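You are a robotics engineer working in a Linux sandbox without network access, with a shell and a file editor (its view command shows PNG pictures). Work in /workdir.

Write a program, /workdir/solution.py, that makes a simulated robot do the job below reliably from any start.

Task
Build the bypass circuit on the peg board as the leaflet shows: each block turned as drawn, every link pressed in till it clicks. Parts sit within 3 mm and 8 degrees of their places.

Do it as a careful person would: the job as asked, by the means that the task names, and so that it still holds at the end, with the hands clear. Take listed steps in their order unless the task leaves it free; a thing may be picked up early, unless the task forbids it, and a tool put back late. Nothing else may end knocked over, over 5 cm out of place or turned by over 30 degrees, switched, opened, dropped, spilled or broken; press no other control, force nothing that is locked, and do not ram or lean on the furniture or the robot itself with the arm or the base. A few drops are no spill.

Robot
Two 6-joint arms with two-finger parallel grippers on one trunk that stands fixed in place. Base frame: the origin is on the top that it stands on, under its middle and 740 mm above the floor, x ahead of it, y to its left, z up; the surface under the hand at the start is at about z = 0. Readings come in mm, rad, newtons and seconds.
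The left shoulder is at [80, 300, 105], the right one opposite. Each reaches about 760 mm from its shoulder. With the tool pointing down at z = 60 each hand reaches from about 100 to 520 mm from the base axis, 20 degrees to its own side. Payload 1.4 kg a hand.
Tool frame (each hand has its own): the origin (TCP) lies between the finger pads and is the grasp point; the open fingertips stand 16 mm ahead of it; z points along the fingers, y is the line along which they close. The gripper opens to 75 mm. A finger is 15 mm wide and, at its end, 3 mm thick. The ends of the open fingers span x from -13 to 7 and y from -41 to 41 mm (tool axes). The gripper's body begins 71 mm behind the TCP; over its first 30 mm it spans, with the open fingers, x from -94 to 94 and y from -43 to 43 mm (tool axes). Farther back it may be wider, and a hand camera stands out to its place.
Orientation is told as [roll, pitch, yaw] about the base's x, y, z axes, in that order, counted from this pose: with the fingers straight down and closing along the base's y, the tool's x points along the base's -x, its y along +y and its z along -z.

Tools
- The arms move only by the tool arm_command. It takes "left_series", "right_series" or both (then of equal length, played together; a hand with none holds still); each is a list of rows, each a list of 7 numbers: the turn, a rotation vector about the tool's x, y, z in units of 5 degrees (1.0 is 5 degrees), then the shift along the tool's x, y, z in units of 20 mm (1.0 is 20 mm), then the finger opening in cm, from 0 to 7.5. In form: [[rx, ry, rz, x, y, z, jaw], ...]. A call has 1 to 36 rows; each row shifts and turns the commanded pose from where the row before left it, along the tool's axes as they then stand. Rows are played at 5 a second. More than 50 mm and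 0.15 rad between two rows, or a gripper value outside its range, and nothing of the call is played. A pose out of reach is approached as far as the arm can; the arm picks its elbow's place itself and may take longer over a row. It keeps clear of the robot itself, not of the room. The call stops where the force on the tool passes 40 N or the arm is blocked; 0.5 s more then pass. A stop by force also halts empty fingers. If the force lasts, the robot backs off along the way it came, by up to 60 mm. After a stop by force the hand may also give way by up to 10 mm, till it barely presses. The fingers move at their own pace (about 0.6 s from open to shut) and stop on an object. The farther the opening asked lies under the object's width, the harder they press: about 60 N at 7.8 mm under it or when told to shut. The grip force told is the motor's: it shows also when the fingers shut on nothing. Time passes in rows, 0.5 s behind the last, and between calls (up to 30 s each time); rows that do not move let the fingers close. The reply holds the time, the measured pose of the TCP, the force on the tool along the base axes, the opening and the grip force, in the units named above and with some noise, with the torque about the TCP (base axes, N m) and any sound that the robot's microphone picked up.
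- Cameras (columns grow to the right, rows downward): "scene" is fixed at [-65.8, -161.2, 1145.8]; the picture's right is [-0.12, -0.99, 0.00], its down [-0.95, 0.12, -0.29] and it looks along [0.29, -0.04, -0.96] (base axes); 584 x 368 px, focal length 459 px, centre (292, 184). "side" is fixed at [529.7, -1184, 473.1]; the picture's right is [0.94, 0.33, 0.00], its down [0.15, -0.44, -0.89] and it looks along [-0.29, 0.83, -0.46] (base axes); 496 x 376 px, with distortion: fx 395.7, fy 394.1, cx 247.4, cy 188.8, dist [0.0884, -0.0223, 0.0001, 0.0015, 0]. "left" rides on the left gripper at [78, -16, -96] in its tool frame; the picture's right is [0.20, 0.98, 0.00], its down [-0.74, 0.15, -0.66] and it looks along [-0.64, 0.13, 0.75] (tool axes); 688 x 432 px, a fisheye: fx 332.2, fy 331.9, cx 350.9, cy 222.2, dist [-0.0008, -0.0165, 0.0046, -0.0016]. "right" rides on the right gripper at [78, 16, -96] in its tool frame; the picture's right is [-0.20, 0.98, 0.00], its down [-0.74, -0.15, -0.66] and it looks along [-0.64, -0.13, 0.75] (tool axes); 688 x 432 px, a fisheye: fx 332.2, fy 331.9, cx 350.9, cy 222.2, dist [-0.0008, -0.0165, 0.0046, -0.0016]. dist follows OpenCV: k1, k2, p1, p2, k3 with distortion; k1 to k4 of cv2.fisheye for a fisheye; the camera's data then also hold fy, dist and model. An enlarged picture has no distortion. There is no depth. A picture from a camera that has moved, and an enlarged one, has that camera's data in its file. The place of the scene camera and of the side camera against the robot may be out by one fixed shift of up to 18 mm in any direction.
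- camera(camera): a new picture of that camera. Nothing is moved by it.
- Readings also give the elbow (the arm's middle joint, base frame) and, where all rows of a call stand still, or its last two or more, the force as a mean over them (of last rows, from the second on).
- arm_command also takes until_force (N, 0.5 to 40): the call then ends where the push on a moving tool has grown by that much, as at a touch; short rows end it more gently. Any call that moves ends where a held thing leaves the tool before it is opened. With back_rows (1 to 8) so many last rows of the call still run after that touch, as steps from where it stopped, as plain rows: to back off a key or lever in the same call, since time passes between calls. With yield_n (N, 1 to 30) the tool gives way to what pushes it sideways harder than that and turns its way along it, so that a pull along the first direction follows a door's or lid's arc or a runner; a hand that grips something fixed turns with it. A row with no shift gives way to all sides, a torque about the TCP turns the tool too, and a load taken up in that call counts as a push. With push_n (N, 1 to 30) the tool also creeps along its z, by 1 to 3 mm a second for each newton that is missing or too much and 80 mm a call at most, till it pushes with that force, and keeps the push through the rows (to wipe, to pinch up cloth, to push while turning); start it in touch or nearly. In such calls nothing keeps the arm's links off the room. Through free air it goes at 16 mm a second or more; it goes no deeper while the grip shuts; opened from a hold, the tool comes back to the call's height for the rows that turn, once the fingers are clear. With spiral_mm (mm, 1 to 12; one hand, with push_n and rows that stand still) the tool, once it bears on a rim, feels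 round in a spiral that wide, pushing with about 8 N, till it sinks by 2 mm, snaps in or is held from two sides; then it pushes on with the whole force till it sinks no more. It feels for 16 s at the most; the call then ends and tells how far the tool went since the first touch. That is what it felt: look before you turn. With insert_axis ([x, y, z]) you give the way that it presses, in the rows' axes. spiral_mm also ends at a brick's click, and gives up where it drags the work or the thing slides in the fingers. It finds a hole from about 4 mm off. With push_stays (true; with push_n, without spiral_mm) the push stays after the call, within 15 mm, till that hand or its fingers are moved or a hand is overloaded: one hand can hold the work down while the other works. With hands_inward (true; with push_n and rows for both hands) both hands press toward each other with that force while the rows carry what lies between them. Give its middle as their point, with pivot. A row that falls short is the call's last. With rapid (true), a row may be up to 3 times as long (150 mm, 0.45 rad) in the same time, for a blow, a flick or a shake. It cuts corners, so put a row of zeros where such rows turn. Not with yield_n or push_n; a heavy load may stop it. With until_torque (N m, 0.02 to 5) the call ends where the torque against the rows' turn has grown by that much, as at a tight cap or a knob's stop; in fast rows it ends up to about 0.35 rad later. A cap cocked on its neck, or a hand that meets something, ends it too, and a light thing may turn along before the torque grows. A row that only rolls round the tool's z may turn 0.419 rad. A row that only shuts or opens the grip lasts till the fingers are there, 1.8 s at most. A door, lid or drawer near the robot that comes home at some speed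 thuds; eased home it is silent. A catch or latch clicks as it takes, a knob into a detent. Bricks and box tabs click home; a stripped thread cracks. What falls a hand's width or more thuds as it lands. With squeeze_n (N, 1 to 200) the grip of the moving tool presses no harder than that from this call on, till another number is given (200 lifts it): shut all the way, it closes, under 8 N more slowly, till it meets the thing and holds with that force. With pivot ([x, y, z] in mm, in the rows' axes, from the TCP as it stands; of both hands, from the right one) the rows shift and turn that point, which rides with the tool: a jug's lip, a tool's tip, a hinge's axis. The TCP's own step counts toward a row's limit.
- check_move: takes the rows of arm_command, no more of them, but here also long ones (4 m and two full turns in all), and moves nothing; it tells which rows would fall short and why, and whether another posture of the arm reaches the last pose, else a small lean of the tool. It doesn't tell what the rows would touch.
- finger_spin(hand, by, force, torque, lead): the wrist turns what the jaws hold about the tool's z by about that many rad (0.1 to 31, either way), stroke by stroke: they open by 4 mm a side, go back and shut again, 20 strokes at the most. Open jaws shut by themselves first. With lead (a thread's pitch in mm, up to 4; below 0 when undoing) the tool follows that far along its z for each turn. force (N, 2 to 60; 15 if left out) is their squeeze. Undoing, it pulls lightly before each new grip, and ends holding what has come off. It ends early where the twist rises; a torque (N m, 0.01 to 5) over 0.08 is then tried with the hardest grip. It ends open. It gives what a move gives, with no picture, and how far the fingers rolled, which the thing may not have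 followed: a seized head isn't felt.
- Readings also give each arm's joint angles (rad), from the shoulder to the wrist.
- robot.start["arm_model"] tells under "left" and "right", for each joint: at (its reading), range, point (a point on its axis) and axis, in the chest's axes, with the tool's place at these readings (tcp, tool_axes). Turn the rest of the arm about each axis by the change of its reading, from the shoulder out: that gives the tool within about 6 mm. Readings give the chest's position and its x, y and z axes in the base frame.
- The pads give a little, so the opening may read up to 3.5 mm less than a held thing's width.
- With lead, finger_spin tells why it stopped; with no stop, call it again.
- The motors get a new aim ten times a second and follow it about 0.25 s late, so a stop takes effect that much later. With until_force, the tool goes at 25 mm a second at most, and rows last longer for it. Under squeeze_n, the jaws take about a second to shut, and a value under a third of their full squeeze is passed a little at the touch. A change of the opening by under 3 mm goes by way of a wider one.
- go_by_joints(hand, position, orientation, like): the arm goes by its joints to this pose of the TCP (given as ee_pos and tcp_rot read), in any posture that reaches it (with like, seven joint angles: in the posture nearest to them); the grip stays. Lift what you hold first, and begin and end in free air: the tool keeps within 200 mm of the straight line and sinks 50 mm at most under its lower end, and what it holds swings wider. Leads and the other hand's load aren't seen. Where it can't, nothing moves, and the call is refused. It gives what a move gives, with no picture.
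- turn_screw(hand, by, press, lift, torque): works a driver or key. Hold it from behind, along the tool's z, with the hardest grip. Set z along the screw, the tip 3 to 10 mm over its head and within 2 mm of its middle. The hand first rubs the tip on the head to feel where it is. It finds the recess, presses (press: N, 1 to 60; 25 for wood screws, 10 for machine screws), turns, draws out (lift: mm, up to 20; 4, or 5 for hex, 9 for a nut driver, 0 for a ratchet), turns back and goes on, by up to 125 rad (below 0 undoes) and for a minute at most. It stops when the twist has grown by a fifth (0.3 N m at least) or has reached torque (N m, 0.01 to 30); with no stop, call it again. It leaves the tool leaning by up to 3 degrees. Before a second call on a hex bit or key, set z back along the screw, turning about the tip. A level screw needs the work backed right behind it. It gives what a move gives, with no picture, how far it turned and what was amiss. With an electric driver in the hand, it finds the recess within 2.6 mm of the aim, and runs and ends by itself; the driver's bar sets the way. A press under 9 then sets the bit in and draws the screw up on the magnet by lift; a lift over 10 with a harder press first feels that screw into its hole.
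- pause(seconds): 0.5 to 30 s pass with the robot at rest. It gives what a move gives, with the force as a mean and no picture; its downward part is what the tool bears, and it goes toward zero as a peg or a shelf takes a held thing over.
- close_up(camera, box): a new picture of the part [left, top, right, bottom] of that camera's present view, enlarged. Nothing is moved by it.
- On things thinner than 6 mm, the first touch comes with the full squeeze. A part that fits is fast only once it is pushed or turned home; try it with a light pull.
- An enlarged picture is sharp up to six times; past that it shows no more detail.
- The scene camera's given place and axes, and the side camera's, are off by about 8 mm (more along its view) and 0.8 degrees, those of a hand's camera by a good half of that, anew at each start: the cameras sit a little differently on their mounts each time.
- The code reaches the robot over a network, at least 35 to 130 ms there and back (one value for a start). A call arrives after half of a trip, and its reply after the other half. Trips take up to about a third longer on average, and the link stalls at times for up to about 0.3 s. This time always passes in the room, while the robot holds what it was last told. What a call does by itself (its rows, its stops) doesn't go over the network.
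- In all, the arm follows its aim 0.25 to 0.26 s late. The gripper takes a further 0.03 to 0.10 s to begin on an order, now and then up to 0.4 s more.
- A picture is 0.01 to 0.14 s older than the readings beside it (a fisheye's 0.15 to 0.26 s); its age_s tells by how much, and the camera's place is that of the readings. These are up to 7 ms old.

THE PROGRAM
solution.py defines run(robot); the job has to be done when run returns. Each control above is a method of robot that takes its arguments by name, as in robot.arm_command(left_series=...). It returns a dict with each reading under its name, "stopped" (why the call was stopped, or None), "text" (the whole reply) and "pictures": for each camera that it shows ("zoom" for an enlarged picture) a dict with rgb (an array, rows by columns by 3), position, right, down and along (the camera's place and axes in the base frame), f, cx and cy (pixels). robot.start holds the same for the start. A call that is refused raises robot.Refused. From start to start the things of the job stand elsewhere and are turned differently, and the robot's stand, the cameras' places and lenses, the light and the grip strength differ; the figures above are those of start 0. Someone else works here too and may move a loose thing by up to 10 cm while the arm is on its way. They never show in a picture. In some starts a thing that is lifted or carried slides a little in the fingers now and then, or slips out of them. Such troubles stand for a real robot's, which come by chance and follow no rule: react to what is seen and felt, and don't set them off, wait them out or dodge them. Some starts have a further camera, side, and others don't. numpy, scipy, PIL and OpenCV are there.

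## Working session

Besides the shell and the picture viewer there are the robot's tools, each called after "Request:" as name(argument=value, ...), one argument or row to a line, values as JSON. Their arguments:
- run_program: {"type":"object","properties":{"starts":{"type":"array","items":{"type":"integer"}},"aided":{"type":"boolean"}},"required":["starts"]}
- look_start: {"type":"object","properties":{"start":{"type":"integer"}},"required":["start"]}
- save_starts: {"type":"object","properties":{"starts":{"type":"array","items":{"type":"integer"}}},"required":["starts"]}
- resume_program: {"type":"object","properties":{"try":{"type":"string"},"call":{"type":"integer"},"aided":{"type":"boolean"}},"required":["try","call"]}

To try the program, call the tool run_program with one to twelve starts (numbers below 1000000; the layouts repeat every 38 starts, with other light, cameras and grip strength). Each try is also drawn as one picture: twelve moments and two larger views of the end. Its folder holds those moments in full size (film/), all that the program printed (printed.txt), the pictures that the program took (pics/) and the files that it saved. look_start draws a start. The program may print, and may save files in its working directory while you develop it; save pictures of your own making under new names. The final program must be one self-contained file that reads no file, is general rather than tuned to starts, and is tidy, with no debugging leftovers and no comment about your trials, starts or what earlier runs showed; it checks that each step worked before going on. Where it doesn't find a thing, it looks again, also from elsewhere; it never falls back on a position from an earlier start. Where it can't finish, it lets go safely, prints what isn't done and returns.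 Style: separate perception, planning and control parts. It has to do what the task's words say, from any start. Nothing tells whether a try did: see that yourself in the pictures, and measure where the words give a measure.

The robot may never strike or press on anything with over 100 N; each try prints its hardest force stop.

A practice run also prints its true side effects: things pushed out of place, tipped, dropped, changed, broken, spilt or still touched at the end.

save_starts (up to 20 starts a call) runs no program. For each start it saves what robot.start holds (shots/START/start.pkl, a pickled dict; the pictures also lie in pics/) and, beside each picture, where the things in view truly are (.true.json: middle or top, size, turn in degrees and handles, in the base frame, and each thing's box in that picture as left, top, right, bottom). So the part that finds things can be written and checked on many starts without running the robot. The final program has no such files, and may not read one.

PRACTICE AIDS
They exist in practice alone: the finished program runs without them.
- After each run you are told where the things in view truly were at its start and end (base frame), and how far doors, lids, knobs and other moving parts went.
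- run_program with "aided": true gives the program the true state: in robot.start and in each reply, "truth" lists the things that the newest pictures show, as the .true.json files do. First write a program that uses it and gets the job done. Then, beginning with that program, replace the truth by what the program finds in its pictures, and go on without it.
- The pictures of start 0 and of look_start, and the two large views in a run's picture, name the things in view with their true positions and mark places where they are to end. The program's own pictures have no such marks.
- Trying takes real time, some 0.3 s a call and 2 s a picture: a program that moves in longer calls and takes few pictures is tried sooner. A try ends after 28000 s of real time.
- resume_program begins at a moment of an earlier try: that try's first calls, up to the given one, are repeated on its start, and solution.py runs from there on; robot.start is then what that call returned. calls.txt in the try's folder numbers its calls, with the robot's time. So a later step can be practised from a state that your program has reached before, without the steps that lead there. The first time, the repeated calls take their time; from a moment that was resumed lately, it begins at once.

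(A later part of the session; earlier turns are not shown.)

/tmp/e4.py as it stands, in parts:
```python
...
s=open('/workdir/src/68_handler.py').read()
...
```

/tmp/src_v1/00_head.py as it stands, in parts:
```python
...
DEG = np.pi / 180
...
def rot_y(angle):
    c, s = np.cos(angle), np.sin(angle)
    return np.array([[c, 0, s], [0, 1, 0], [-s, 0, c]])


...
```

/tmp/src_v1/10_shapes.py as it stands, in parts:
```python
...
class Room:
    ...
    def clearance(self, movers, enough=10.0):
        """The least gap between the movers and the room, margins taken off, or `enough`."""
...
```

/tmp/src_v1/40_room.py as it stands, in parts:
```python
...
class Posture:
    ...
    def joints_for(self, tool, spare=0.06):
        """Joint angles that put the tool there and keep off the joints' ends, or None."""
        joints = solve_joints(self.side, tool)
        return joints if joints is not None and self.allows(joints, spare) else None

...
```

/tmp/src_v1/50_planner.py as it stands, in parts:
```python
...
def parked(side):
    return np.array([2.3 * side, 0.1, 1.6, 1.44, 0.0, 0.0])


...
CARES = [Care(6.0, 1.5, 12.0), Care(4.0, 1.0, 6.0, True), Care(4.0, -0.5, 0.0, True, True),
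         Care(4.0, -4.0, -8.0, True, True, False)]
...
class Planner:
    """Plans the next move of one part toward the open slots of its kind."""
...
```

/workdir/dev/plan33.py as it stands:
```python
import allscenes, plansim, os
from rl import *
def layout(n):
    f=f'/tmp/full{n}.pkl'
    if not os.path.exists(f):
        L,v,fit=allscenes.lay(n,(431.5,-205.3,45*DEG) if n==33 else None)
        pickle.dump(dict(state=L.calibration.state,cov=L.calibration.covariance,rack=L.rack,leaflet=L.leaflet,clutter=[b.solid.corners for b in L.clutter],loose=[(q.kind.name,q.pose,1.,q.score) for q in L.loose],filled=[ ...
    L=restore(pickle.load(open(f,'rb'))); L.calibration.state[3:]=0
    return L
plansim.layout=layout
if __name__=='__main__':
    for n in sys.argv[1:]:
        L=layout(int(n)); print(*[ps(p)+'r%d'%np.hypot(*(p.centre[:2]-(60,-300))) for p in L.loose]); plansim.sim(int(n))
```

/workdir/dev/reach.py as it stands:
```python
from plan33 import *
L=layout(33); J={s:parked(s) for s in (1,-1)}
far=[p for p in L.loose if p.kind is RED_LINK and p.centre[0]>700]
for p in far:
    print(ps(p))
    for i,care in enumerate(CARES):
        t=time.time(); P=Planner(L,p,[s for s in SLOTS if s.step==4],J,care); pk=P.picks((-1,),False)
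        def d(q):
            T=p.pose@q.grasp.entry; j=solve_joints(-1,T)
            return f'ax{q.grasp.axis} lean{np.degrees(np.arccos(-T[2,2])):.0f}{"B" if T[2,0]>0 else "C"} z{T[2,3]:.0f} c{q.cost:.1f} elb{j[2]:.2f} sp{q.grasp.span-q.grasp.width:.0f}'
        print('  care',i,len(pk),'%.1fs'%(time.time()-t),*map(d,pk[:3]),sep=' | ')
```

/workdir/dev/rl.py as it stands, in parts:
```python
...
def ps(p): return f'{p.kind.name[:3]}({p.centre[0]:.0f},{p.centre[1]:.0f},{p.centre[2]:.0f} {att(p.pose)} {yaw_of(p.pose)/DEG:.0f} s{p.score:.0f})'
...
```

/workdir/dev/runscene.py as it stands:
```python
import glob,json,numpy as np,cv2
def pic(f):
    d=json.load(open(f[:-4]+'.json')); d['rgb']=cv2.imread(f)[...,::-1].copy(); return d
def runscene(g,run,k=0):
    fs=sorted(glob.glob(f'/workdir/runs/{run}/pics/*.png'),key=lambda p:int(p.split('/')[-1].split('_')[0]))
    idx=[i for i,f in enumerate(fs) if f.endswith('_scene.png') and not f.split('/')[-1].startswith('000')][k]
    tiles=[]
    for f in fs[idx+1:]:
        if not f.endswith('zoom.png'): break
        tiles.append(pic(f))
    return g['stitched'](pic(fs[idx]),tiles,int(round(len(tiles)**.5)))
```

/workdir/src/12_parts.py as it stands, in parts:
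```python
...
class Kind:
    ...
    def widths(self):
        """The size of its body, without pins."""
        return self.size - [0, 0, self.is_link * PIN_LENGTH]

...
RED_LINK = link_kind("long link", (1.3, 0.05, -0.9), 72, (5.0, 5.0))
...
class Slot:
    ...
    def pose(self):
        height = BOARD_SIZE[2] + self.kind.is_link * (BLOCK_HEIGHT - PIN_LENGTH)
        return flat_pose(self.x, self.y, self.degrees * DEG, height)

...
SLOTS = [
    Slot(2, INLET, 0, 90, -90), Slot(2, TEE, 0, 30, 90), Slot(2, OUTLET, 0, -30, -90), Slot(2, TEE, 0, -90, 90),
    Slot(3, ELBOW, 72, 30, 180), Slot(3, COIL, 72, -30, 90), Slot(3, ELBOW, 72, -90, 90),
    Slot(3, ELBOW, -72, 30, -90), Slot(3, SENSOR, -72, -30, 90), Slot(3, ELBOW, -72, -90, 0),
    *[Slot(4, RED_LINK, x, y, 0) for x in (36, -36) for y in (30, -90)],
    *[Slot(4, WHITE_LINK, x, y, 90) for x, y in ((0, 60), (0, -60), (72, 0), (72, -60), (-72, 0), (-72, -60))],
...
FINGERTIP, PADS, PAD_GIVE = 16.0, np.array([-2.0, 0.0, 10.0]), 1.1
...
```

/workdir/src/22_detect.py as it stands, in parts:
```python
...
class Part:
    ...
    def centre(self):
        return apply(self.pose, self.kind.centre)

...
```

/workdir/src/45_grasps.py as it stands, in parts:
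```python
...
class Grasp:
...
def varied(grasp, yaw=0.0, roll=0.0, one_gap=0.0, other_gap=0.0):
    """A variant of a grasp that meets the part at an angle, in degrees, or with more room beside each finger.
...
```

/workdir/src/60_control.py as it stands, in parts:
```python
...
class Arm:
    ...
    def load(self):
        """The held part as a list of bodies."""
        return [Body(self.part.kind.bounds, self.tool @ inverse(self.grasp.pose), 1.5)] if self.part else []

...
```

```bash
cd /workdir; cat src/35_layout.py
```

```text
# ======================================================================
# Perception: what stands where
# ======================================================================

TABLE_CELLS = np.insert(np.mgrid[-380:341:20, -660:661:20].reshape(2, -1).T, 2, 0, 1)     # in the board's frame
SCENE_DOUBT, TOUCHED_DOUBT, HAND_DOUBT = 3.0, 2.0, 0.5
GRASP_DOUBT = np.array([0.8 * DEG, 4 * DEG, 0.8 * DEG, 4, 0.5, 4])      # of a twist in the tool's frame
NARROWING = (3.0, 1.5, 0.8, 0.6, 0.4, 0.3, 0.3)


def levelled(frame):
    return flat_pose(frame[0, 3], frame[1, 3], yaw_of(frame))


def locate(members, view, guess, ranges, deviation):
    """Fit a large thing that stands on the table within the ranges of x, y and yaw round a guess."""
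    coarse = twist_grid(0, 0, (ranges[2] * DEG, 3 * DEG), (ranges[0], 5), (ranges[1], 5), 0)
    fine = twist_grid(0, 0, (3 * DEG, 0.75 * DEG), (14, 2), (14, 2), 0)
    return max((find_pose(members, view, rough, deviation, fine, best=1, reaches=(5, 3, 2, 1.5))
                for rough in search_poses(members, view, guess, coarse, 8, best=4, most=120)),
               key=lambda fit: fit.score)


def find_clutter(view, board, blockers):
    """Prisms over whatever is bigger than a part, unlike the table, and at its far side."""
    top = TopView(view, board, (220, -TABLE_CORNER[1]), TABLE_CORNER - (20, 0), blockers, coarsest=4.0)
    table = TopView(view, board, (50, -TABLE_CORNER[1]), (250, TABLE_CORNER[1]), blockers).usual
    tints = top.tints(table)
    strange = ((np.abs(tints[..., :2]).max(-1) > 0.2) | (tints[..., 2] < -0.7)) & top.shown
    strange = cv2.morphologyEx(strange.astype(np.uint8), cv2.MORPH_OPEN, np.ones((2, 2)))
    bodies = []
    for contour in cv2.findContours(strange, cv2.RETR_EXTERNAL, cv2.CHAIN_APPROX_SIMPLE)[0]:
        if cv2.contourArea(hull := cv2.convexHull(contour)) * top.CELL ** 2 > 2700:
            columns, rows = cv2.approxPolyDP(hull, 1.5, True)[:, 0].T
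            foot = top.points[rows, columns]
            bodies.append(Body(Solid(np.vstack([foot, foot + (0, 0, 55)]), spacing=20.0), np.eye(4), 5.0))
    return bodies


def fit_fingers(view, tool, opening):
    """The tool's pose as its own camera sees it."""
    mount = inverse(tool) @ view[1]
    fit = fit_pose([(finger_silhouette(opening), inverse(mount))], view, view[1], spread(0.35, 0.35, 3.5, 3.5),
                   reaches=(8, 5, 3, 1.5, 0.8, 0.6))
    into_camera = adjoint(inverse(mount))
    return replace(fit, pose=fit.pose @ inverse(mount), information=into_camera.T @ fit.information @ into_camera)


def fit_load(wide, close, tool, opening, kind, held, is_measured):
    """The pose in the tool's frame of a held part, from a wide and a close view, or None.

    Edges behind the part can mimic its own, so it counts as slid or swung only where that fits clearly better.
    """
    def best_fit(deviation, reaches, starts):
        return max((fit_pose([(shape, held)], close, tool, deviation, fingers, reaches, start)
                    for shape in kind.close_shapes for start in starts), key=lambda fit: fit.score)

    fingers = gripper_blockers(tool, opening, 0.7)
    if is_measured:
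        fit = best_fit(spread(0.1, 0.1, 0.1, 0.1), NARROWING[-1:], [tool])
    else:
        fit = best_fit(GRASP_DOUBT, NARROWING, [tool @ pose(rot_x(roll * DEG)) for roll in (0, -1.5, 1.5)])
    twists = twist_grid(0, (36 * DEG, 6 * DEG), 0, (14, 2), 0, (8, 2))
    sunk = [tool @ shift(*(depth * DOWNWARD @ tool[:3, :3] * [1, 0, 1])) for depth in (0, 2.5, 5, 7.5, 10)]
    moved = best_fit(np.array([1.5 * DEG, 8 * DEG, 1.5 * DEG, 6, 0.6, 5]), NARROWING[1:],
                     sunk + search_poses([(kind.shape, held)], wide, tool, twists, 3, fingers))
    if moved.support > fit.support + 0.1 and moved.score > fit.score:
        fit = moved
    if fit.support <= 0.5:
        return None
    seen = inverse(tool) @ fit.pose @ held
    distance, angle = pose_gap(held @ shift(*kind.centre), seen @ shift(*kind.centre))
    is_end_on = kind.is_link and abs(held[1, 0]) > 0.7      # then the camera judges its depth and roll poorly
    return held if is_end_on and distance < 6.5 and angle < 9 * DEG else seen


def held_attitude(close, tool, opening, kind, held):
    """A held part's pose in the tool's frame, turned by quarters if its pins, print or width plainly say so."""
    fingers = gripper_blockers(tool, opening, 0.7)
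    turns = [np.eye(3), *attitudes(kind, True)] if kind.is_link else attitudes(kind, False)
    options = [held @ pose(rotation, kind.centre - rotation @ kind.centre) for rotation in turns]
    fits = [max((fit_pose([(shape, option)], close, tool, GRASP_DOUBT, fingers, NARROWING)
                 for shape in kind.close_shapes), key=lambda fit: fit.score) for option in options]
    widths = np.array([kind.widths[np.argmax(np.abs(option[1, :3]))] for option in options])
    belief = np.array([fit.support for fit in fits]) - 0.15 * (np.abs(widths - PAD_GIVE - opening) > 0.7)
    best = int(np.argmax([(2 * share - 1) * fit.count for share, fit in zip(belief, fits)]))
    return options[best] if belief[best] > max(0.87, belief[0] + 0.08) else held


def fit_offered(wide, close, fingers, kind, place):
    """The pose of a part that the other hand holds out at about this place."""
    def best_fit(reaches, starts):
        return max((fit_pose([(shape, np.eye(4))], close, place, spread(2, 2, 4, 4), fingers, reaches, start)
                    for shape in kind.close_shapes for start in starts), key=lambda fit: fit.score)

    twists = twist_grid(0, 0, 0, (8, 2), (8, 2), (6, 3))
    first = best_fit((3, 1.5, 0.8, 0.5), search_poses([(kind.shape, np.eye(4))], wide, place, twists, 3, fingers)).pose
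    sights = unit(apply(first, kind.centre + np.outer((-0.5, 0.5), kind.size * (1, 0, 0))) - close[1][:3, 3])
    slid = [shift(*depth * sight) @ first for sight in sights for depth in (-8, -4, 4, 8, 12)]
    fit = best_fit((0.8, 0.6, 0.5, 0.5), [first, *slid])
    return fit.pose if fit.support > 0.55 else place


def depth_amendment(tool, camera, height):
    """The change of a grasp for a held part that touches a surface but seems this high above it.

    What the camera is least sure of is how far away the part is.
    """
    sight = unit(tool[:3, 3] - camera[:3, 3])
    return shift(*(np.clip(height * sight[2] / (sight[2] ** 2 + 0.15), -3, 3) * sight @ tool[:3, :3]))


class Layout:
    """What is known of the table: the fixed things, the loose parts, the filled slots and what has been seen."""

    def __init__(self, calibration):
        self.calibration = calibration
        self.rack = self.leaflet = None
        self.clutter, self.loose, self.filled = [], [], []
        self.lost = []            # parts that may turn up again, and then keep their history
        self.hints = []           # what the scene camera could not quite make out as parts, the likeliest first
        self.cell_doubts = np.full(len(TABLE_CELLS), np.inf)   # of the best view of each cell of the table

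    @property
    def board(self):
        return self.calibration.board()

    @property
    def cells(self):
        return apply(self.board, TABLE_CELLS)

    def from_board(self, point):
        """A point's x and y in the board's frame."""
        return apply(inverse(self.board), point)[:2]

    def missing(self):
        """How many parts of each kind are not yet on the board."""
        return collections.Counter(slot.kind for slot in SLOTS if slot not in self.filled)

    def uncovered(self):
        """The filled slots that no link lies on."""
        return [slot for slot in self.filled if not any(other.lies_on(slot) for other in self.filled)]

    def board_members(self):
        pegs = [(PEG, shift(slot.x, slot.y, BOARD_SIZE[2]))
                for slot in SLOTS if not slot.kind.is_link and slot not in self.filled]
        return [(PLATE, np.eye(4)), *pegs, *((slot.kind.shape, slot.pose) for slot in self.filled)]

    def plates(self):
        tabs = [Body(TAB, self.board @ shift(0, side * (BOARD_SIZE[1] / 2 + 11), 0)) for side in (-1, 1)]
        rack = [] if self.rack is None else [Body(RACK.covers[0], self.rack)]
        return [Body(PLATE.covers[0], self.board), *tabs, *rack, *ARM_PLATES]

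    def fittings(self):
        """The free pegs and the parts in place."""
        return [Body(shape.covers[0], self.board @ frame) for shape, frame in self.board_members()[1:]]

    def furniture(self):
        leaflet = [] if self.leaflet is None else [Body(LEAFLET_STAND, self.leaflet, 6.0)]
        return [*MAST, Body(WALL, self.board), *self.clutter, *leaflet]

    def fixed_bodies(self):
        return self.plates() + self.fittings() + self.furniture()

    def near(self, point, radius):
        """Which cells of the table lie round a point."""
        return lengths((self.cells - point)[:, :2]) < radius

    def open_table(self):
        """The cells round the board that have been seen, where a part may be set down if nothing lies there."""
        is_handy = (lengths(TABLE_CELLS) < 360) & (np.abs(TABLE_CELLS[:, 0] + 40) < 210)
        return self.cells[np.isfinite(self.cell_doubts) & is_handy, :2]

    def unseen(self, doubt):
        """The cells where a part could lie within reach, and that have not been seen so closely."""
        within_reach = np.any([self.near(arm_base(side), 720) for side in SIDES.values()], 0)
        cells = self.cells[(self.cell_doubts > doubt) & within_reach]
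        feet = [Body(ARM_PLATES[0].solid, plate.pose) for plate in ARM_PLATES]
        return cells[~hidden(cells + (0, 0, 2), np.array([0.0, 0.0, 1e5]), self.furniture() + feet)]

    def see_fixed_things(self, view, robot):
        """Find the rack, the leaflet and the clutter in the scene camera's view."""
        behind = self.board @ shift(190, 0, 0)
        rack = locate([(RACK, np.eye(4))], view, self.board, (130, 600, 9), spread(0.1, 2, 10, 0.1))
        leaflet = locate([(LEAFLET, np.eye(4))], view, behind, (90, 400, 12), spread(0.7, 2, 10, 2))
        self.rack = levelled(rack.pose) if rack.support > 0.5 else None
        self.leaflet = levelled(leaflet.pose) if leaflet.support > 0.5 else None
        self.clutter = []
        self.clutter = find_clutter(view, self.board, robot + self.furniture())

    def fit_board(self, view, robot, doubt):
        """The board in a hand's view, given the deviations of a twist of the camera."""
        camera, members, guess = view[1], self.board_members(), self.board
        screens = robot + [part.body for part in self.loose if part.doubt < 10]
        swing = 2.2 * math.hypot(doubt[:2].max(), doubt[3:5].max() / pose_gap(camera, guess)[0])
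        if swing > 1.5 * DEG:
            tilts, rolls, depths = (swing, 1.5 * DEG), (2.2 * doubt[2], 2.5 * DEG), (min(2.2 * doubt[5], 32), 8)
            twists = twist_grid(tilts, tilts, rolls, 0, 0, depths)
            seen = inverse(camera) @ guess
            rough = find_pose([(shape, seen @ frame) for shape, frame in members], view, camera,
                              2 * doubt + spread(0.5, 0.5, 2, 2), twists, 8, screens, 5, (8, 5, 3, 1.5, 1))
            guess = rough.pose @ seen
        return fit_pose(members, view, guess, spread(0.7, 0.7, 2, 2), screens, (3, 2, 1, 0.8))

    def sits(self, view, robot, board, slot):
        """Whether the slot's part shows in its place, turned as drawn; None if this view can't tell."""
        others = [Body(other.kind.shape.covers[0], board @ other.pose) for other in self.filled if other is not slot]
        place = board @ slot.pose
        turns = attitudes(slot.kind, tipped=False)
        fit = max((fit_pose([(slot.kind.shape, np.eye(4))], view, place @ pose(rotation), spread(2, 3, 1.5, 1.5),
                            robot + others) for rotation in turns), key=lambda fit: fit.score)
        if share_in_view(slot.kind, fit, view) < 0.45:
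            return None
        distance, angle = pose_gap(place, fit.pose)
        return bool(fit.support > 0.55 and distance < 2.5 and angle < 6 * DEG)

    def see_rack(self, view, robot):
        """Bring the rack's place up to date from a hand's view."""
        if self.rack is not None:
            fit = fit_pose([(RACK, np.eye(4))], view, self.rack, spread(0.2, 1.0, 4, 1), robot, (6, 3, 1.5, 1))
            if fit.count > 60 and fit.support > 0.55:
                self.rack = levelled(fit.pose)

    def share_shown(self, part, view, robot):
        return shows(view, apply(part.pose, part.kind.bounds.points), robot + self.furniture() + self.fittings()).mean()

    def is_on_board(self, part):
        return np.all(np.abs(self.from_board(part.centre)) < BOARD_SIZE[:2] / 2)

    def see_parts(self, view, robot, middle, reach, doubt):
        """Bring the loose parts up to date within a reach of a point, along the board's axes; gives those seen."""
        screens = robot + self.furniture() + self.fittings()
        low, high = self.from_board(middle) - reach, self.from_board(middle) + reach
        tops = [top := TopView(view, lifted(self.board, 16.0), low, high, screens)]
        if places := [(slot.x, slot.y) for slot in self.filled]:
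            over_blocks = np.maximum(low, np.min(places, 0) - 55), np.minimum(high, np.max(places, 0) + 55)
            if np.all(over_blocks[1] - over_blocks[0] > 60):
                tops.append(TopView(view, lifted(self.board, 36.0), *over_blocks, screens))
        points, tangents, _ = visible_outline(self.board_members(), robot, self.board, view[1])
        finder = Finder(view, self.plates() + self.fittings(), screens + self.plates(),
                        (apply(self.board, points), tangents @ self.board[:3, :3].T))
        in_view = [part for part in self.loose if np.all(np.abs(self.from_board(part.centre) - (low + high) / 2) < reach)
                   and self.share_shown(part, view, robot) > 0.4]
        found, hints = finder.find(tops, self.missing(), in_view)
        if doubt == SCENE_DOUBT:
            self.hints = hints
        seen = []
        for fresh in found:
            known = [part for part in self.loose + self.lost if part.kind is fresh.kind and part not in seen
                     and np.linalg.norm(part.centre - fresh.centre) < 30]
            part = min(known, key=lambda part: np.linalg.norm(part.centre - fresh.centre), default=fresh)
            part.pose, part.doubt, part.score = fresh.pose, doubt, fresh.score
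            seen.append(part)
        unseen = [part for part in self.loose if part not in seen]
        self.loose, self.lost = seen + unseen, [part for part in self.lost if part not in seen]
        for part in unseen:
            if top.share_shown(part.centre) > 0.97 or any(part.overlaps(other) for other in seen):
                self.forget(part)
        self.cell_doubts = np.minimum(self.cell_doubts, np.where(top.shows_clearly(self.cells), doubt, np.inf))
        return seen

    def forget(self, part):
        """Give up a part's place; the table round it has to be seen anew."""
        if part in self.loose:
            self.loose.remove(part)
            self.lost.append(part)
        self.cell_doubts[self.near(part.centre, 130 if part.score > 110 else 30)] = np.inf
```

```bash
cd /workdir; ls shots/33 shots/33/pics shots/71/pics 2>/dev/null; ls runs | tail -12; cd dev; export OMP_NUM_THREADS=1; time python3 reach.py; cat plansim.py | head -60; cat trace.py
```

```text
shots/33:
pics
start.pkl

shots/33/pics:
000_left.json
000_left.png
000_left.true.json
000_right.json
000_right.png
000_right.true.json
000_scene.json
000_scene.png
000_scene.true.json
000_side.json
000_side.png
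000_side.true.json

shots/71/pics:
000_left.json
000_left.png
000_left.true.json
000_right.json
000_right.png
000_right.true.json
000_scene.json
000_scene.png
000_scene.true.json
000_side.json
000_side.png
000_side.true.json
031_start26
031_start27
031_start28
031_start29
032_start30
032_start31
032_start32
032_start33
032_start34
032_start35
032_start36
032_start37
lon(739,-309,12 up 132 s222)
  care | 0 | 0 | 0.0s
  care | 1 | 0 | 0.0s
  care | 2 | 11 | 0.3s | ax1 lean54C z24 c10.6 elb0.93 sp15 | ax1 lean54C z28 c11.8 elb0.92 sp15 | ax1 lean54C z24 c12.1 elb0.87 sp15
  care | 3 | 28 | 0.3s | ax1 lean53C z24 c10.1 elb0.84 sp12 | ax1 lean54C z24 c10.6 elb0.93 sp15 | ax1 lean53C z24 c11.6 elb0.77 sp12
lon(744,-476,12 up 105 s162)
  care | 0 | 0 | 0.0s
  care | 1 | 0 | 0.0s
  care | 2 | 0 | 0.3s
  care | 3 | 0 | 0.3s
lon(756,-246,12 up 41 s96)
  care | 0 | 0 | 0.0s
  care | 1 | 0 | 0.0s
  care | 2 | 0 | 0.3s
  care | 3 | 2 | 0.3s | ax1 lean53C z28 c36.0 elb0.88 sp15 | ax1 lean53C z28 c40.6 elb0.80 sp15
from rl import *
def layout(n):
    d=pickle.load(open(f'/tmp/lay{n}.pkl','rb')); L=restore(d); seen=L.loose; L.calibration.state[3:]=0
    T=truth(n); L.loose=[replace(p,doubt=1.) for p in seen if p.kind is RED_LINK][:4]
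    for t in T:
        k=NAME[t['name']]; m=[p.pose for p in seen if p.kind is k and np.hypot(*(p.centre[:2]-t['centre'][:2]))<12 and (att(p.pose)=='up')==(t['tilt']<30)]
        L.loose.append(Part(k,m[0] if m else flat_pose(*t['centre'][:2],t['yaw']*DEG),1.))
    return L
def sim(n):
    L=layout(n); J={s:parked(s) for s in (1,-1)}; log=''; t0=time.time(); tp=0
    def move(side,q,op,load=None,skip=None):
        nonlocal log,tp
        t=time.time(); room=Room(L.fixed_bodies()+[p.body for p in L.loose]+arm_bodies(-side,J[-side],75),floor=18.); path=find_path(Posture(side,np.zeros(6),op,load),room,J[side],q); tp+=time.time()-t
        if path is None: log+='!NOPATH '
        elif load:
            z=max(forward(side,j)[2,3] for j in path)
            if z>130: log+=f'^{z:.0f}'
        J[side]=q
    for step in (2,3,4):
        for it in range(40):
            slots=[s for s in SLOTS if s.step==step and s not in L.filled]; parts=[p for p in L.loose if any(s.kind is p.kind for s in slots)]
            if not parts: break
            plan=None
            for care in CARES:
                for direct in (True,False):
                    for p in parts:
                        plan=Planner(L,p,slots,J,care).plan((1,-1),direct)
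                        if plan: break
                    if plan: break
                if plan: break
            if not plan: log+=f'STUCK{[(p.kind.name,p.centre.round(),att(p.pose)) for p in parts]} '; [L.loose.remove(p) for p in parts]; break
            s,g,p=plan.side,plan.grasp,plan.part; log+='LR'[s<0]+('' if care is CARES[0] else f'c{CARES.index(care)}')+('' if g.cost<1 else f'({g.cost:.0f})')
            if np.any(J[-s]!=parked(-s)): move(-s,parked(-s),75)
            move(s,plan.hover,looking_width(g)); L.loose.remove(p); d=Planner(L,p,slots,J,care).delivery(s,g,True)
            if d and d.taken:
                log+='H'; move(s,solve_joints(s,d.target@g.pose),g.width,Body(p.kind.bounds,inverse(g.pose))); move(-s,solve_joints(-s,d.target@d.taken.pose@shift(0,0,-MEETING_RUN)),40)
                J[-s]=solve_joints(-s,d.target@d.taken.pose); J[s]=solve_joints(s,d.target@g.pose@shift(0,0,-MEETING_RUN)); move(s,parked(s),g.width+18); s,g=-s,d.taken; d=Planner(L,p,slots,J,care).delivery(s,g,False)
            if not d: log+='NODELIV '; continue
            move(s,solve_joints(s,lifted(d.target@g.pose,HOVER)),g.width,Body(p.kind.bounds,inverse(g.pose)))
            if d.slot: L.filled.append(d.slot); log+=' '
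            else: L.loose.insert(0,Part(p.kind,d.target,1.)); log+='>'
    print(n,len(L.filled),'%.0fs/%.0fs'%(time.time()-t0,tp),log,flush=True)
if __name__=='__main__':
    for n in sys.argv[1:]: sim(int(n))
cv2.setNumThreads(1)
import pickle, time, traceback, sys
np.set_printoptions(precision=1,suppress=True,linewidth=200)
OUT=open('out.txt','w'); LOG=[]; T0=time.time(); ST={'calls':0,'pics':0,'clock':0,'depth':0}
def P(*a): print('%4d %4.0f'%(ST['calls'],ST['clock']),' '*ST['depth'],*a,file=OUT,flush=True)
def tw(T): return pose_twist(T)*[57.3,57.3,57.3,1,1,1]
def att(T): return 'up' if T[2,2]>.8 else 'down' if T[2,2]<-.8 else 'lie'
def ps(p): return f'{p.kind.name[:3]}({p.centre[0]:.0f},{p.centre[1]:.0f},{p.centre[2]:.0f} {att(p.pose)} {yaw_of(p.pose)/DEG:.0f} s{p.score:.0f})'
def hook(owner,name,before=None,after=None):
    f=owner[name] if isinstance(owner,dict) else getattr(owner,name)
    def g(*a,**k):
        if before: before(*a,**k)
        r=f(*a,**k)
        if after: after(r,*a,**k)
        return r
    owner.__setitem__(name,g) if isinstance(owner,dict) else setattr(owner,name,g)
class TimeUp(BaseException): pass
LIMIT=2700
def _call(r,rig,name,**k):
    if time.time()-T0>LIMIT and not ST.get('up'): ST['up']=1; Job.finish=lambda j:print('TIME UP',len(j.layout.filled)); raise TimeUp()
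    if name=='arm_command': LOG.append(('cmd',ST['calls']+1,k,{a:b for a,b in r.items() if a not in('text','pictures')}))
    ST['calls']+=1; ST['clock']=r.get('clock',ST['clock'])
    if name in('camera','close_up'): ST['pics']+=1; ST['last']=r['pictures']
    if r.get('truth') and name=='camera': LOG.append(('truth',ST['calls'],r['truth']))
    if any('out of reach' in x for x in r): P('  ! short',[v for x,v in r.items() if 'out of reach' in x][0][:120])
    if (r.get('heard') or r.get('stopped')) and not ST.get('pushing'): P('  !',(r.get('stopped') or '').replace('the force on the tool changed by as much as was asked','touch').split('; the commanded')[0][:150],r.get('heard',''),k.get('until_force'),[r[s+'_ft_force'] for s in SIDES if s+'_series' in k])
hook(Rig,'call',after=_call)
def _pic(r,arm):
    ST['pic']=r; r.n=ST['calls']; cv2.imwrite(f'p{r.n}.png',r.rgb[...,::-1]); d={k:v for k,v in ST['last'][arm.name].items() if k!='rgb'}
    LOG.append(('pic',r.n,d,arm.side,arm.camera,arm.tool,arm.opening,arm.joints,arm.rig.arms[-arm.side].joints))
hook(Arm,'picture',after=_pic)
def _scene(r,rig): r.n=ST['calls']; cv2.imwrite(f'p{r.n}.png',r.rgb[...,::-1]); LOG.append(('scene',r.n,r.focal,r.centre,r.told))
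hook(Rig,'scene_picture',after=_scene)
def snap(L): return dict(state=L.calibration.state.copy(),cov=L.calibration.covariance.copy(),rack=L.rack,leaflet=L.leaflet,clutter=[b.solid.corners for b in L.clutter],loose=[(q.kind.name,q.pose,q.doubt,q.score) for q in L.loose],filled=[SLOTS.index(s) for s in L.filled],cell_doubts=L.cell_doubts.copy())
def _fb(f,L,view,robot,doubt): P(' board p%d'%view[0].n,'%.2f'%f.support,f.count,tw(inverse(L.board)@f.pose),'doubt',doubt*[57,57,57,1,1,1]); LOG.append(('board',view[0].n,view[1],f.pose,snap(L)))
hook(Layout,'fit_board',after=_fb)
def _sp0(L,view,robot,low,high,doubt): LOG.append(('before',view[0].n,view[1],low,high,snap(L),doubt)); ST['t']=time.time()
def _sp(r,L,view,robot,low,high,doubt): P(' parts p%d %.0fs'%(view[0].n,time.time()-ST['t']),*map(ps,r)); LOG.append(('parts',view[0].n,view[1],[(q.kind.name,q.pose) for q in r]))
hook(Layout,'see_parts',_sp0,_sp)
def _zoom(r,arm,body,picture):
    r=r[1][0]; r.n=ST['calls']; cv2.imwrite(f'p{r.n}.jpg',r.rgb[...,::-1],[1,96]); d={k:v for k,v in ST['last']['zoom'].items() if k!='rgb'}
    LOG.append(('pic',r.n,d,arm.side,arm.camera,arm.tool,arm.opening,arm.joints,arm.rig.arms[-arm.side].joints))
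hook(Arm,'two_views',after=_zoom)
hook(globals(),'fit_offered',after=lambda r,wide,close,f,k,place:(P(' offered p%d'%wide[0].n,wide[1][:3,:3].T@(apply(r,k.centre)-apply(place,k.centre))),LOG.append(('offered',wide[0].n,wide[1],k.name,r,place))))
def _fl(r,view,close,tool,opening,kind,held,m): P(' load p%d'%view[0].n,opening,'m' if m else 'new','NONE' if r is None else tw(r@inverse(held))); LOG.append(('load',view[0].n,view[1],kind.name,tool@(held if r is None else r),tool@held,m))
hook(globals(),'fit_load',after=_fl)
hook(globals(),'fit_fingers',after=lambda f,view,tool,o:P(' fingers %.2f'%f.support,tw(inverse(tool)@f.pose)))
hook(globals(),'locate',after=lambda f,*a:P(' locate %.2f'%f.support,tw(f.pose)))
hook(globals(),'find_path',after=lambda r,po,room,a,b,w:r is None and (P(' NOPATH',w,a,b),LOG.append(('nopath',0,po.side,a,b,po.opening))))
hook(Layout,'sits',after=lambda r,L,view,robot,board,slot:(r or P(' sits',r,slot),LOG.append(('sits',view[0].n,view[1],slot.kind.name,board@slot.pose,r))))
def _ch(p,job,parts): P('plan %.0fs'%(time.time()-ST['t']),len(parts),p and ('LR'[p.side<0],ps(p.part),'axis',p.grasp.axis,'g%.1f c%.1f care%d'%(p.grasp.cost,p.cost,CARES.index(p.care))))
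hook(Job,'choose',lambda *a:ST.update(t=time.time()),lambda p,job,parts,*a:_ch(p,job,parts))
hook(globals(),'held_attitude',after=lambda r,c,t,o,k,held:r is held or P(' ROLLED',tw(inverse(held)@r)))
hook(Arm,'grip',before=lambda arm,part,grasp:P(' grip off',tw(inverse(part.pose@grasp.entry)@arm.tool)))
def _tr(job,arm):
    T=job.rig.reply.get('truth'); c=apply(arm.load[0].pose,[0,0,9]) if arm.part else None
    o=[t for t in T or () if t['name']=='outlet block']
    if not o or c is None or arm.part.kind is not WHITE_LINK: return ''
    s=np.array(o[0]['centre'][:2])+[0,30]+[ST['slot'].x,ST['slot'].y]
    t=min([t for t in T if t['name']=='short link'],key=lambda t:np.linalg.norm(t['centre'][:2]-s),default=None)
    return t and np.r_[t['centre'][:2]-s,t['centre'][2]-32,t['yaw']%180-90,t['tilt']]
def _p0(job,arm,T,*a): ST.update(pushing=1,steps=[]); P(' push from',arm.tool[:3,3]-T[:3,3],tw(inverse(T)@arm.tool)[:3],_tr(job,arm))
def _p1(r,job,arm,T,*a): ST.update(pushing=0); P(' pushed',r is None or 'False h%.1f'%r,arm.tool[:3,3]-T[:3,3],' '.join(ST['steps']),_tr(job,arm))
hook(Job,'press',_p0,_p1)
hook(Arm,'load_error',after=lambda r,arm,T:ST.get('pushing') and ST['steps'].append('%.1f/%.1f/%.0fN'%(*r,arm.rig.reply[arm.name+'_ft_force'][2])))
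hook(Job,'seat',lambda job,arm,slot,*a:ST.update(slot=slot))
hook(Job,'seat',lambda job,arm,slot,*a:P('SEAT',slot,'real %.0f'%(time.time()-T0)))
hook(Job,'set_down',lambda job,arm,T:P('SETDOWN',T[:3,3],att(T)))
hook(Job,'hand_over',lambda job,arm,d:P('HANDOVER',d.target[:3,3]))
hook(Job,'lose',lambda job,p:P('LOSE',ps(p)))
hook(Job,'inspect',lambda job,p,k=None:P('INSPECT',p))
hook(Job,'survey',lambda job:P('SURVEY'))
hook(Job,'check_all',lambda job:P('CHECKALL'))
hook(Job,'let_go',lambda job,arm:P('LETGO'))
hook(Layout,'forget',lambda L,p:P(' forget',ps(p)))
hook(Job,'look_further',lambda job,c,a:P('FURTHER',len(c)))
hook(Job,'steady',lambda job:P('RECOVER',sys.exc_info()[1],[(a.opening,a.tool[:3,3]) for a in job.arms.values()]))
hook(Job,'set_up',after=lambda r,job:P('SETUP',job.calibration.state[:3],[job.calibration.offsets(s)/DEG for s in (1,-1)],'real %.0f'%(time.time()-T0)))
_run=run
def run(robot):
    try: _run(robot)
    except TimeUp: P('TIME UP')
    except BaseException: P(traceback.format_exc()); raise
    finally: P('END real %.0f'%(time.time()-T0)); pickle.dump(LOG,open('log.pkl','wb'))
real	0m3.131s
user	0m2.892s
sys	0m0.096s
```

Request:
look_start(
  start=33,
)

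```text
clock: 0.0
left_ee_pos: [308.5, 295.8, 130.1]
left_tcp_rot: [-0.01, -0.009, 0.009]
left_ft_force: [0.2, 0.5, -0.1]
left_torque: [0.0, -0.02, 0.01]
left_grip_width: 74.9
left_grasp_force: 0.1
left_joint angles: [0.007, 0.07, 0.0, 1.731, 1.332, 1.56, 0.016]
left_elbow: [98.1, 300.1, 368.0]
right_ee_pos: [399.6, -296.7, 130.8]
right_tcp_rot: [0.009, -0.007, -0.011]
right_ft_force: [-1.1, 0.2, -0.6]
right_torque: [-0.01, 0.02, 0.04]
right_grip_width: 74.9
right_grasp_force: 0.0
right_joint angles: [0.003, 0.435, 0.0, 1.269, 1.431, 1.562, 0.014]
right_elbow: [190.9, -299.9, 343.9]
chest position: [0.0, -0.1, 104.8]
chest axes: [[1.0, 0.0, 0.0], [0.0, 1.0, 0.0], [0.0, 0.0, 1.0]]
pictures: runs/034_start33/pics/000_scene.png, runs/034_start33/pics/000_right.png, runs/034_start33/pics/000_left.png, runs/034_start33/pics/000_side.png
```

View /workdir/runs/034_start33/pics/000_scene.png

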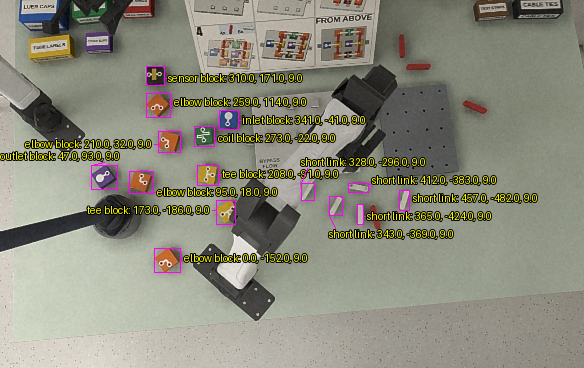

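```bash
cd /workdir; python3 - <<'E'
import json
d=json.load(open('shots/33/pics/000_scene.true.json'))
T=d if isinstance(d,list) else d.get('things',d)
import math
for t in T: print(t['name'],[round(x) for x in t.get('centre',t.get('top'))],t.get('yaw'),t.get('tilt'),round(math.hypot(t['centre'][0]-60,t['centre'][1]+300)))
E
ls runs/032_start33 runs/032_start33/film; cat runs/032_start33/printed.txt | head -60
```

```text
inlet block [341, -41, 9] -145.0 0 382
outlet block [47, 93, 9] -14.0 0 393
tee block [208, -91, 9] 121.0 0 256
tee block [173, -186, 9] 71.0 0 161
coil block [273, -22, 9] -133.0 0 350
sensor block [310, 171, 9] 133.0 0 533
elbow block [0, -152, 9] 167.0 0 160
elbow block [95, 18, 9] -66.0 0 320
elbow block [210, 32, 9] 116.0 0 364
elbow block [259, 114, 9] 178.0 0 459
short link [328, -296, 9] -172.0 0 268
short link [365, -424, 9] 39.0 0 329
short link [457, -482, 9] 21.0 0 437
short link [600, -237, 11] 140.0 8 544
short link [412, -383, 9] 117.0 180 362
short link [343, -369, 9] -169.0 0 291
runs/032_start33:
calls.txt
film
film.png
pics
printed.txt
solution.py

runs/032_start33/film:
00_0s.png
01_54s.png
02_144s.png
03_205s.png
04_323s.png
05_454s.png
06_694s.png
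07_956s.png
08_1182s.png
09_1383s.png
10_1703s.png
11_1917s.png
Trouble: the left arm was stopped: stopped in row 18 (left hand): the arm was blocked; the commanded pose is now the measured one.
Trouble: the left arm was stopped: stopped in row 3 (left hand): the arm was blocked (forearm on something outside); the commanded pose is now the measured one.
Trouble: the right hand didn't get the outlet block.
Trouble: the right hand didn't get the outlet block.
Trouble: the left arm was stopped: stopped in row 18 (left hand): the arm was blocked; the commanded pose is now the measured one.
Trouble: the long link isn't where it was.
Trouble: the short link isn't where it was.
Trouble: the left arm was stopped: stopped in row 23 (left hand): the force on the tool passed its limit at 40 N (the readings are from after the stop); the commanded pose is now the measured one.
Trouble: the left arm was stopped: stopped in row 21 (left hand): the force on the tool passed its limit at 40 N (the readings are from after the stop); the commanded pose is now the measured one.
Trouble: the left arm was stopped: stopped in row 22 (left hand): the force on the tool passed its limit at 40 N (the readings are from after the stop); the commanded pose is now the measured one.
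Trouble: the left arm was stopped: stopped in row 22 (left hand): the force on the tool passed its limit at 41 N (the readings are from after the stop); the commanded pose is now the measured one.
Trouble: the left arm was stopped: stopped in row 21 (left hand): the force on the tool passed its limit at 40 N (the readings are from after the stop); the commanded pose is now the measured one.
Trouble: the left arm was stopped: stopped in row 21 (left hand): the force on the tool passed its limit at 40 N (the readings are from after the stop); the commanded pose is now the measured one.
Trouble: the left arm was stopped: stopped in row 21 (left hand): the force on the tool passed its limit at 40 N (the readings are from after the stop); the commanded pose is now the measured one.
Trouble: the left arm was stopped: stopped in row 22 (left hand): the force on the tool passed its limit at 43 N (the readings are from after the stop); the commanded pose is now the measured one.
Trouble: the left arm was stopped: stopped in row 21 (left hand): the force on the tool passed its limit at 47 N (the readings are from after the stop); the commanded pose is now the measured one.
Trouble: the left arm was stopped: stopped in row 22 (left hand): the force on the tool passed its limit at 40 N (the readings are from after the stop); the commanded pose is now the measured one.
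Trouble: the left arm was stopped: stopped in row 21 (left hand): the force on the tool passed its limit at 40 N (the readings are from after the stop); the commanded pose is now the measured one.
Trouble: the left arm was stopped: stopped in row 21 (left hand): the force on the tool passed its limit at 40 N (the readings are from after the stop); the commanded pose is now the measured one.
Trouble: the left arm was stopped: stopped in row 21 (left hand): the force on the tool passed its limit at 40 N (the readings are from after the stop); the commanded pose is now the measured one.
Trouble: the left arm was stopped: stopped in row 21 (left hand): the force on the tool passed its limit at 40 N (the readings are from after the stop); the commanded pose is now the measured one.
Trouble: the left arm was stopped: stopped in row 22 (left hand): the force on the tool passed its limit at 40 N (the readings are from after the stop); the commanded pose is now the measured one.
Trouble: the left arm was stopped: stopped in row 21 (left hand): the force on the tool passed its limit at 40 N (the readings are from after the stop); the commanded pose is now the measured one.
Trouble: the left arm was stopped: stopped in row 21 (left hand): the force on the tool passed its limit at 40 N (the readings are from after the stop); the commanded pose is now the measured one.
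Trouble: the left arm was stopped: stopped in row 22 (left hand): the force on the tool passed its limit at 40 N (the readings are from after the stop); the commanded pose is now the measured one.
Trouble: the left arm was stopped: stopped in row 21 (left hand): the force on the tool passed its limit at 40 N (the readings are from after the stop); the commanded pose is now the measured one.
Trouble: the left arm was stopped: stopped in row 21 (left hand): the force on the tool passed its limit at 40 N (the readings are from after the stop); the commanded pose is now the measured one.
Trouble: the long link isn't where it was.
Not done: long link at (36, -90) on the board; long link at (-36, 30) on the board; long link at (-36, -90) on the board; short link at (72, -60) on the board.
```

```bash
cd /workdir/dev; export OMP_NUM_THREADS=1; cat rl.py; cat allscenes.py; cat > far.py <<'E'
from plan33 import *
L=layout(33); J={s:parked(s) for s in (1,-1)}
far=[p for p in L.loose if p.kind is RED_LINK and p.centre[0]>700]
def G(kind,axis,sign,lean,overlap,slide):
    down=np.array([0,0,-1.]); closing=sign*np.eye(3)[axis]; ahead=down; across=np.cross(closing,ahead)
    half_depth, half_length = 0.5 / np.max(np.abs([ahead, across]) / kind.widths, 1)
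    axes = np.stack([across, closing, ahead], 1) @ rot_y(lean * DEG)
    lowest = max(ahead @ axes @ [x, 0, FINGERTIP] for x in (-7, 6)); pad = across @ axes @ PADS
    depth = overlap * min(2 * half_depth - 2.8, 13.0) - half_depth
    return Grasp(pose(axes, kind.centre + (depth - lowest) * ahead + (slide - pad) * across),axis,kind.widths[axis])
for p in far:
    print(ps(p)); P=Planner(L,p,[s for s in SLOTS if s.step==4],J,CARES[2]); po=P.postures[-1]; res=[]
    for axis,sign,lean,ov,slide,yaw,roll in itertools.product((0,1),(1,-1),(-33,-38,-42,-46,-50,-54),(1.,.6),(0,8,15,22),(0,15,-15,30,-30,45,-45,60,-60),(0,10,-10,20,-20)):
        if axis==0 and (slide or yaw or roll): continue
        g=varied(G(p.kind,axis,sign,lean,ov,slide),yaw,roll); T=p.pose@g.entry; j=po.joints_for(T)
        if j is None: continue
        c=replace(po,opening=g.span+8).clearance(P.rooms[-1],j,8.)
        if c>0: res.append((abs(lean)/10+5*(1-ov)+slide/10+abs(yaw)/20+abs(roll)/10,axis,lean,ov,slide,yaw,roll,round(c,1),round(j[2],2),round(j[3],2),round(j[5],2)))
    print(len(res))
    for r in sorted(res)[:12]: print('  ',r)
E
time python3 far.py
```

```text
from data import *
class Run:
    def __init__(s,name):
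        s.dir=f'/workdir/runs/{name}'; s.log=pickle.load(open(s.dir+'/log.pkl','rb')); s.meta={e[1]:e for e in s.log if e[0] in('pic','scene')}
    def pic(s,n):
        e=s.meta[n]; rgb=cv2.imread(glob.glob(f'{s.dir}/p{n}.*')[0])[...,::-1].copy()
        if e[0]=='pic': return Picture({**e[2],'rgb':rgb})
        return Picture(dict(rgb=rgb,f=e[2][0],cx=e[3][0]+.5,cy=e[3][1]+.5,position=e[4][:3,3],right=e[4][:3,0],down=e[4][:3,1],along=e[4][:3,2]))
    def get(s,what,n=None): return [e for e in s.log if e[0]==what and (n is None or e[1]==n)]
    def robot(s,n):
        e=s.meta[n]
        if e[0]=='scene': return [b for k in (1,-1) for b in arm_bodies(k,parked(k)+[0,0,0,.05,0,0],75)]
        _,_,_,side,cam,tool,op,q,q2=e; return gripper_blockers(tool,op)+arm_bodies(side,q,op)[:2]+arm_bodies(-side,q2,75)
def restore(d):
    C=Calibration(); C.state=d['state'].copy() if len(d['state'])==34 else np.r_[d['state'][:3],np.zeros(7),d['state'][3:]]
    if d['cov'].shape==C.covariance.shape: C.covariance=d['cov'].copy()
    L=Layout(C); L.rack=d['rack']; L.leaflet=d['leaflet']; L.clutter=[Body(Solid(c,spacing=20.),np.eye(4),5.) for c in d['clutter']]
    L.loose=[Part(NAME[k],p,db,sc) for k,p,db,sc in d['loose']]; L.filled=[SLOTS[i] for i in d['filled']]; L.cell_doubts=d['cell_doubts'].copy() if 'cell_doubts' in d else np.where(d['seen'],3.,np.inf); return L
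def ps(p): return f'{p.kind.name[:3]}({p.centre[0]:.0f},{p.centre[1]:.0f},{p.centre[2]:.0f} {att(p.pose)} {yaw_of(p.pose)/DEG:.0f} s{p.score:.0f})'
def crop(p,cam,kind,T,half=60,k=2,dots=True,bl=()):
    im=overlay(p,cam,[(kind.shape,np.eye(4))],T,bl,k=k) if dots else cv2.resize(p.rgb[...,::-1].copy(),None,fx=k,fy=k,interpolation=cv2.INTER_CUBIC)
    u=np.clip(p.project(apply(inverse(cam)@T,kind.centre)),half,[p.width-half,p.height-half]).astype(int); return im[(u[1]-half)*k:(u[1]+half)*k,(u[0]-half)*k:(u[0]+half)*k].copy()
def label(im,t): cv2.putText(im,t,(2,13),0,.45,(0,255,255),1,cv2.LINE_AA); return im
def sheet(ims,cols,f='/tmp/o.png'):
    ims=list(ims); ims+=[np.zeros_like(ims[0])]*(-len(ims)%cols); cv2.imwrite(f,np.vstack([np.hstack(ims[i:i+cols]) for i in range(0,len(ims),cols)]))
# scene detection on every layout, by counts; writes /tmp/full{n}.pkl
from rl import *
import runscene
WANT=collections.Counter(s.kind for s in SLOTS)
def load_scene(n):
    if n<20: return scene(n)
    return runscene.runscene(globals(),os.path.basename(glob.glob(f'/workdir/runs/03[12]_start{n}')[0]))
def lay(n,true=None):
    p=load_scene(n); L=Layout(Calibration())
    for ranges in ((120,440,6),(180,520,60)):
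        fit=locate(L.board_members(),(p,p.told),shift(320,0,0),ranges,spread(0.8,2,10,10))
        if fit.support>0.5: break
    L.calibration.state[:3]=true if true is not None else (*fit.pose[:2,3],yaw_of(fit.pose))
    v=(p,L.board@inverse(fit.pose)@p.told)
    arms=[b for s in (1,-1) for b in arm_bodies(s,parked(s),75)]
    L.see_fixed_things(v,arms); seen=L.see_parts(v,arms,L.board[:3,3],TABLE_CORNER,3.)
    return L,v,fit
import os
if __name__=='__main__':
  for n in map(int,sys.argv[1:]):
    t0=time.time(); L,v,fit=lay(n); got=collections.Counter(q.kind for q in L.loose)
    r=lambda T: None if T is None else (*np.round(L.from_board(T[:3,3])).astype(int).tolist(),round(wrap(yaw_of(T)-yaw_of(L.board))/DEG))
    print(n,'%.0fs'%(time.time()-t0),np.round(L.calibration.state[:3]*[1,1,1/DEG]),'cam',np.round(apply(inverse(L.board),v[1][:3,3])),'rack',r(L.rack),'leaf',r(L.leaflet),'cl',len(L.clutter),'xmin',min([round(apply(inverse(L.board),b.solid.corners)[:,0].min()) for b in L.clutter],default=0),'miss',{k.name[:3]:c for k,c in (WANT-got).items()},'extra',{k.name[:3]:c for k,c in (got-WANT).items()},flush=True)
lon(739,-309,12 up 132 s222)
35
   (6.1, 1, -46, 1.0, 0, -30, 0, np.float64(3.6), np.float64(0.91), np.float64(0.29), np.float64(-0.95))
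   (6.35, 1, -46, 1.0, 0, -15, 10, np.float64(1.0), np.float64(0.57), np.float64(0.55), np.float64(-0.68))
   (6.8999999999999995, 1, -46, 1.0, 8, -30, 0, np.float64(3.7), np.float64(0.97), np.float64(0.26), np.float64(-0.96))
   (7.1499999999999995, 1, -46, 1.0, 8, -15, 10, np.float64(0.0), np.float64(0.66), np.float64(0.51), np.float64(-0.68))
   (7.6, 1, -46, 1.0, 15, -30, 0, np.float64(3.8), np.float64(1.01), np.float64(0.25), np.float64(-0.96))
   (8.1, 1, -46, 0.6, 0, -30, 0, np.float64(6.7), np.float64(0.91), np.float64(0.3), np.float64(-0.95))
   (8.3, 1, -46, 1.0, 22, -30, 0, np.float64(3.8), np.float64(1.06), np.float64(0.23), np.float64(-0.97))
   (8.45, 1, -42, 1.0, 15, 15, 20, np.float64(6.4), np.float64(0.65), np.float64(0.56), np.float64(-0.67))
   (8.899999999999999, 1, -46, 0.6, 8, -30, 0, np.float64(6.4), np.float64(0.96), np.float64(0.27), np.float64(-0.96))
   (9.149999999999999, 1, -46, 0.6, 8, -15, 10, np.float64(3.3), np.float64(0.65), np.float64(0.52), np.float64(-0.68))
   (9.15, 1, -42, 1.0, 22, 15, 20, np.float64(5.3), np.float64(0.72), np.float64(0.52), np.float64(-0.67))
   (9.2, 1, -42, 1.0, 15, 30, 20, np.float64(4.7), np.float64(0.59), np.float64(0.57), np.float64(-0.45))
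lon(744,-476,12 up 105 s162)
10
   (9.85, 1, -46, 0.6, 0, -45, -10, np.float64(1.9), np.float64(0.66), np.float64(0.41), np.float64(-1.41))
   (10.25, 1, -50, 0.6, 0, -45, -10, np.float64(1.8), np.float64(0.65), np.float64(0.4), np.float64(-1.42))
   (10.649999999999999, 1, -46, 0.6, 8, -45, -10, np.float64(1.9), np.float64(0.72), np.float64(0.39), np.float64(-1.42))
   (10.65, 1, -54, 0.6, 0, -45, -10, np.float64(1.4), np.float64(0.62), np.float64(0.4), np.float64(-1.43))
   (11.05, 1, -50, 0.6, 8, -45, -10, np.float64(1.8), np.float64(0.7), np.float64(0.38), np.float64(-1.43))
   (11.35, 1, -46, 0.6, 15, -45, -10, np.float64(1.5), np.float64(0.76), np.float64(0.37), np.float64(-1.43))
   (11.450000000000001, 1, -54, 0.6, 8, -45, -10, np.float64(0.7), np.float64(0.68), np.float64(0.38), np.float64(-1.44))
   (11.75, 1, -50, 0.6, 15, -45, -10, np.float64(0.3), np.float64(0.75), np.float64(0.37), np.float64(-1.44))
   (12.05, 1, -46, 0.6, 22, -45, -10, np.float64(1.6), np.float64(0.8), np.float64(0.36), np.float64(-1.44))
   (12.45, 1, -50, 0.6, 22, -45, -10, np.float64(0.3), np.float64(0.78), np.float64(0.35), np.float64(-1.45))
lon(756,-246,12 up 41 s96)
14
   (8.6, 1, -46, 1.0, 15, -30, -10, np.float64(1.8), np.float64(0.61), np.float64(0.53), np.float64(0.96))
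   (9.3, 1, -46, 1.0, 22, -30, -10, np.float64(3.4), np.float64(0.71), np.float64(0.48), np.float64(0.96))
   (10.3, 1, -50, 0.6, 8, -30, -10, np.float64(2.3), np.float64(0.65), np.float64(0.46), np.float64(0.95))
   (10.6, 1, -46, 0.6, 15, -30, -10, np.float64(2.7), np.float64(0.59), np.float64(0.54), np.float64(0.96))
   (11.0, 1, -50, 0.6, 15, -30, -10, np.float64(2.3), np.float64(0.74), np.float64(0.42), np.float64(0.96))
   (11.3, 1, -46, 0.6, 22, -30, -10, np.float64(6.6), np.float64(0.69), np.float64(0.49), np.float64(0.96))
   (11.7, 1, -50, 0.6, 22, -30, -10, np.float64(2.4), np.float64(0.82), np.float64(0.38), np.float64(0.96))
   (12.45, 1, -50, 0.6, 22, -45, -10, np.float64(1.2), np.float64(1.14), np.float64(0.04), np.float64(1.11))
   (12.450000000000001, 1, -54, 0.6, 8, -45, -20, np.float64(1.3), np.float64(0.86), np.float64(0.31), np.float64(1.25))
   (12.75, 1, -50, 0.6, 15, -45, -20, np.float64(0.8), np.float64(0.87), np.float64(0.34), np.float64(1.24))
   (13.05, 1, -46, 0.6, 22, -45, -20, np.float64(2.1), np.float64(0.88), np.float64(0.36), np.float64(1.24))
   (13.15, 1, -54, 0.6, 15, -45, -20, np.float64(1.7), np.float64(0.92), np.float64(0.28), np.float64(1.25))
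real	0m4.596s
user	0m4.138s
sys	0m0.173s
```

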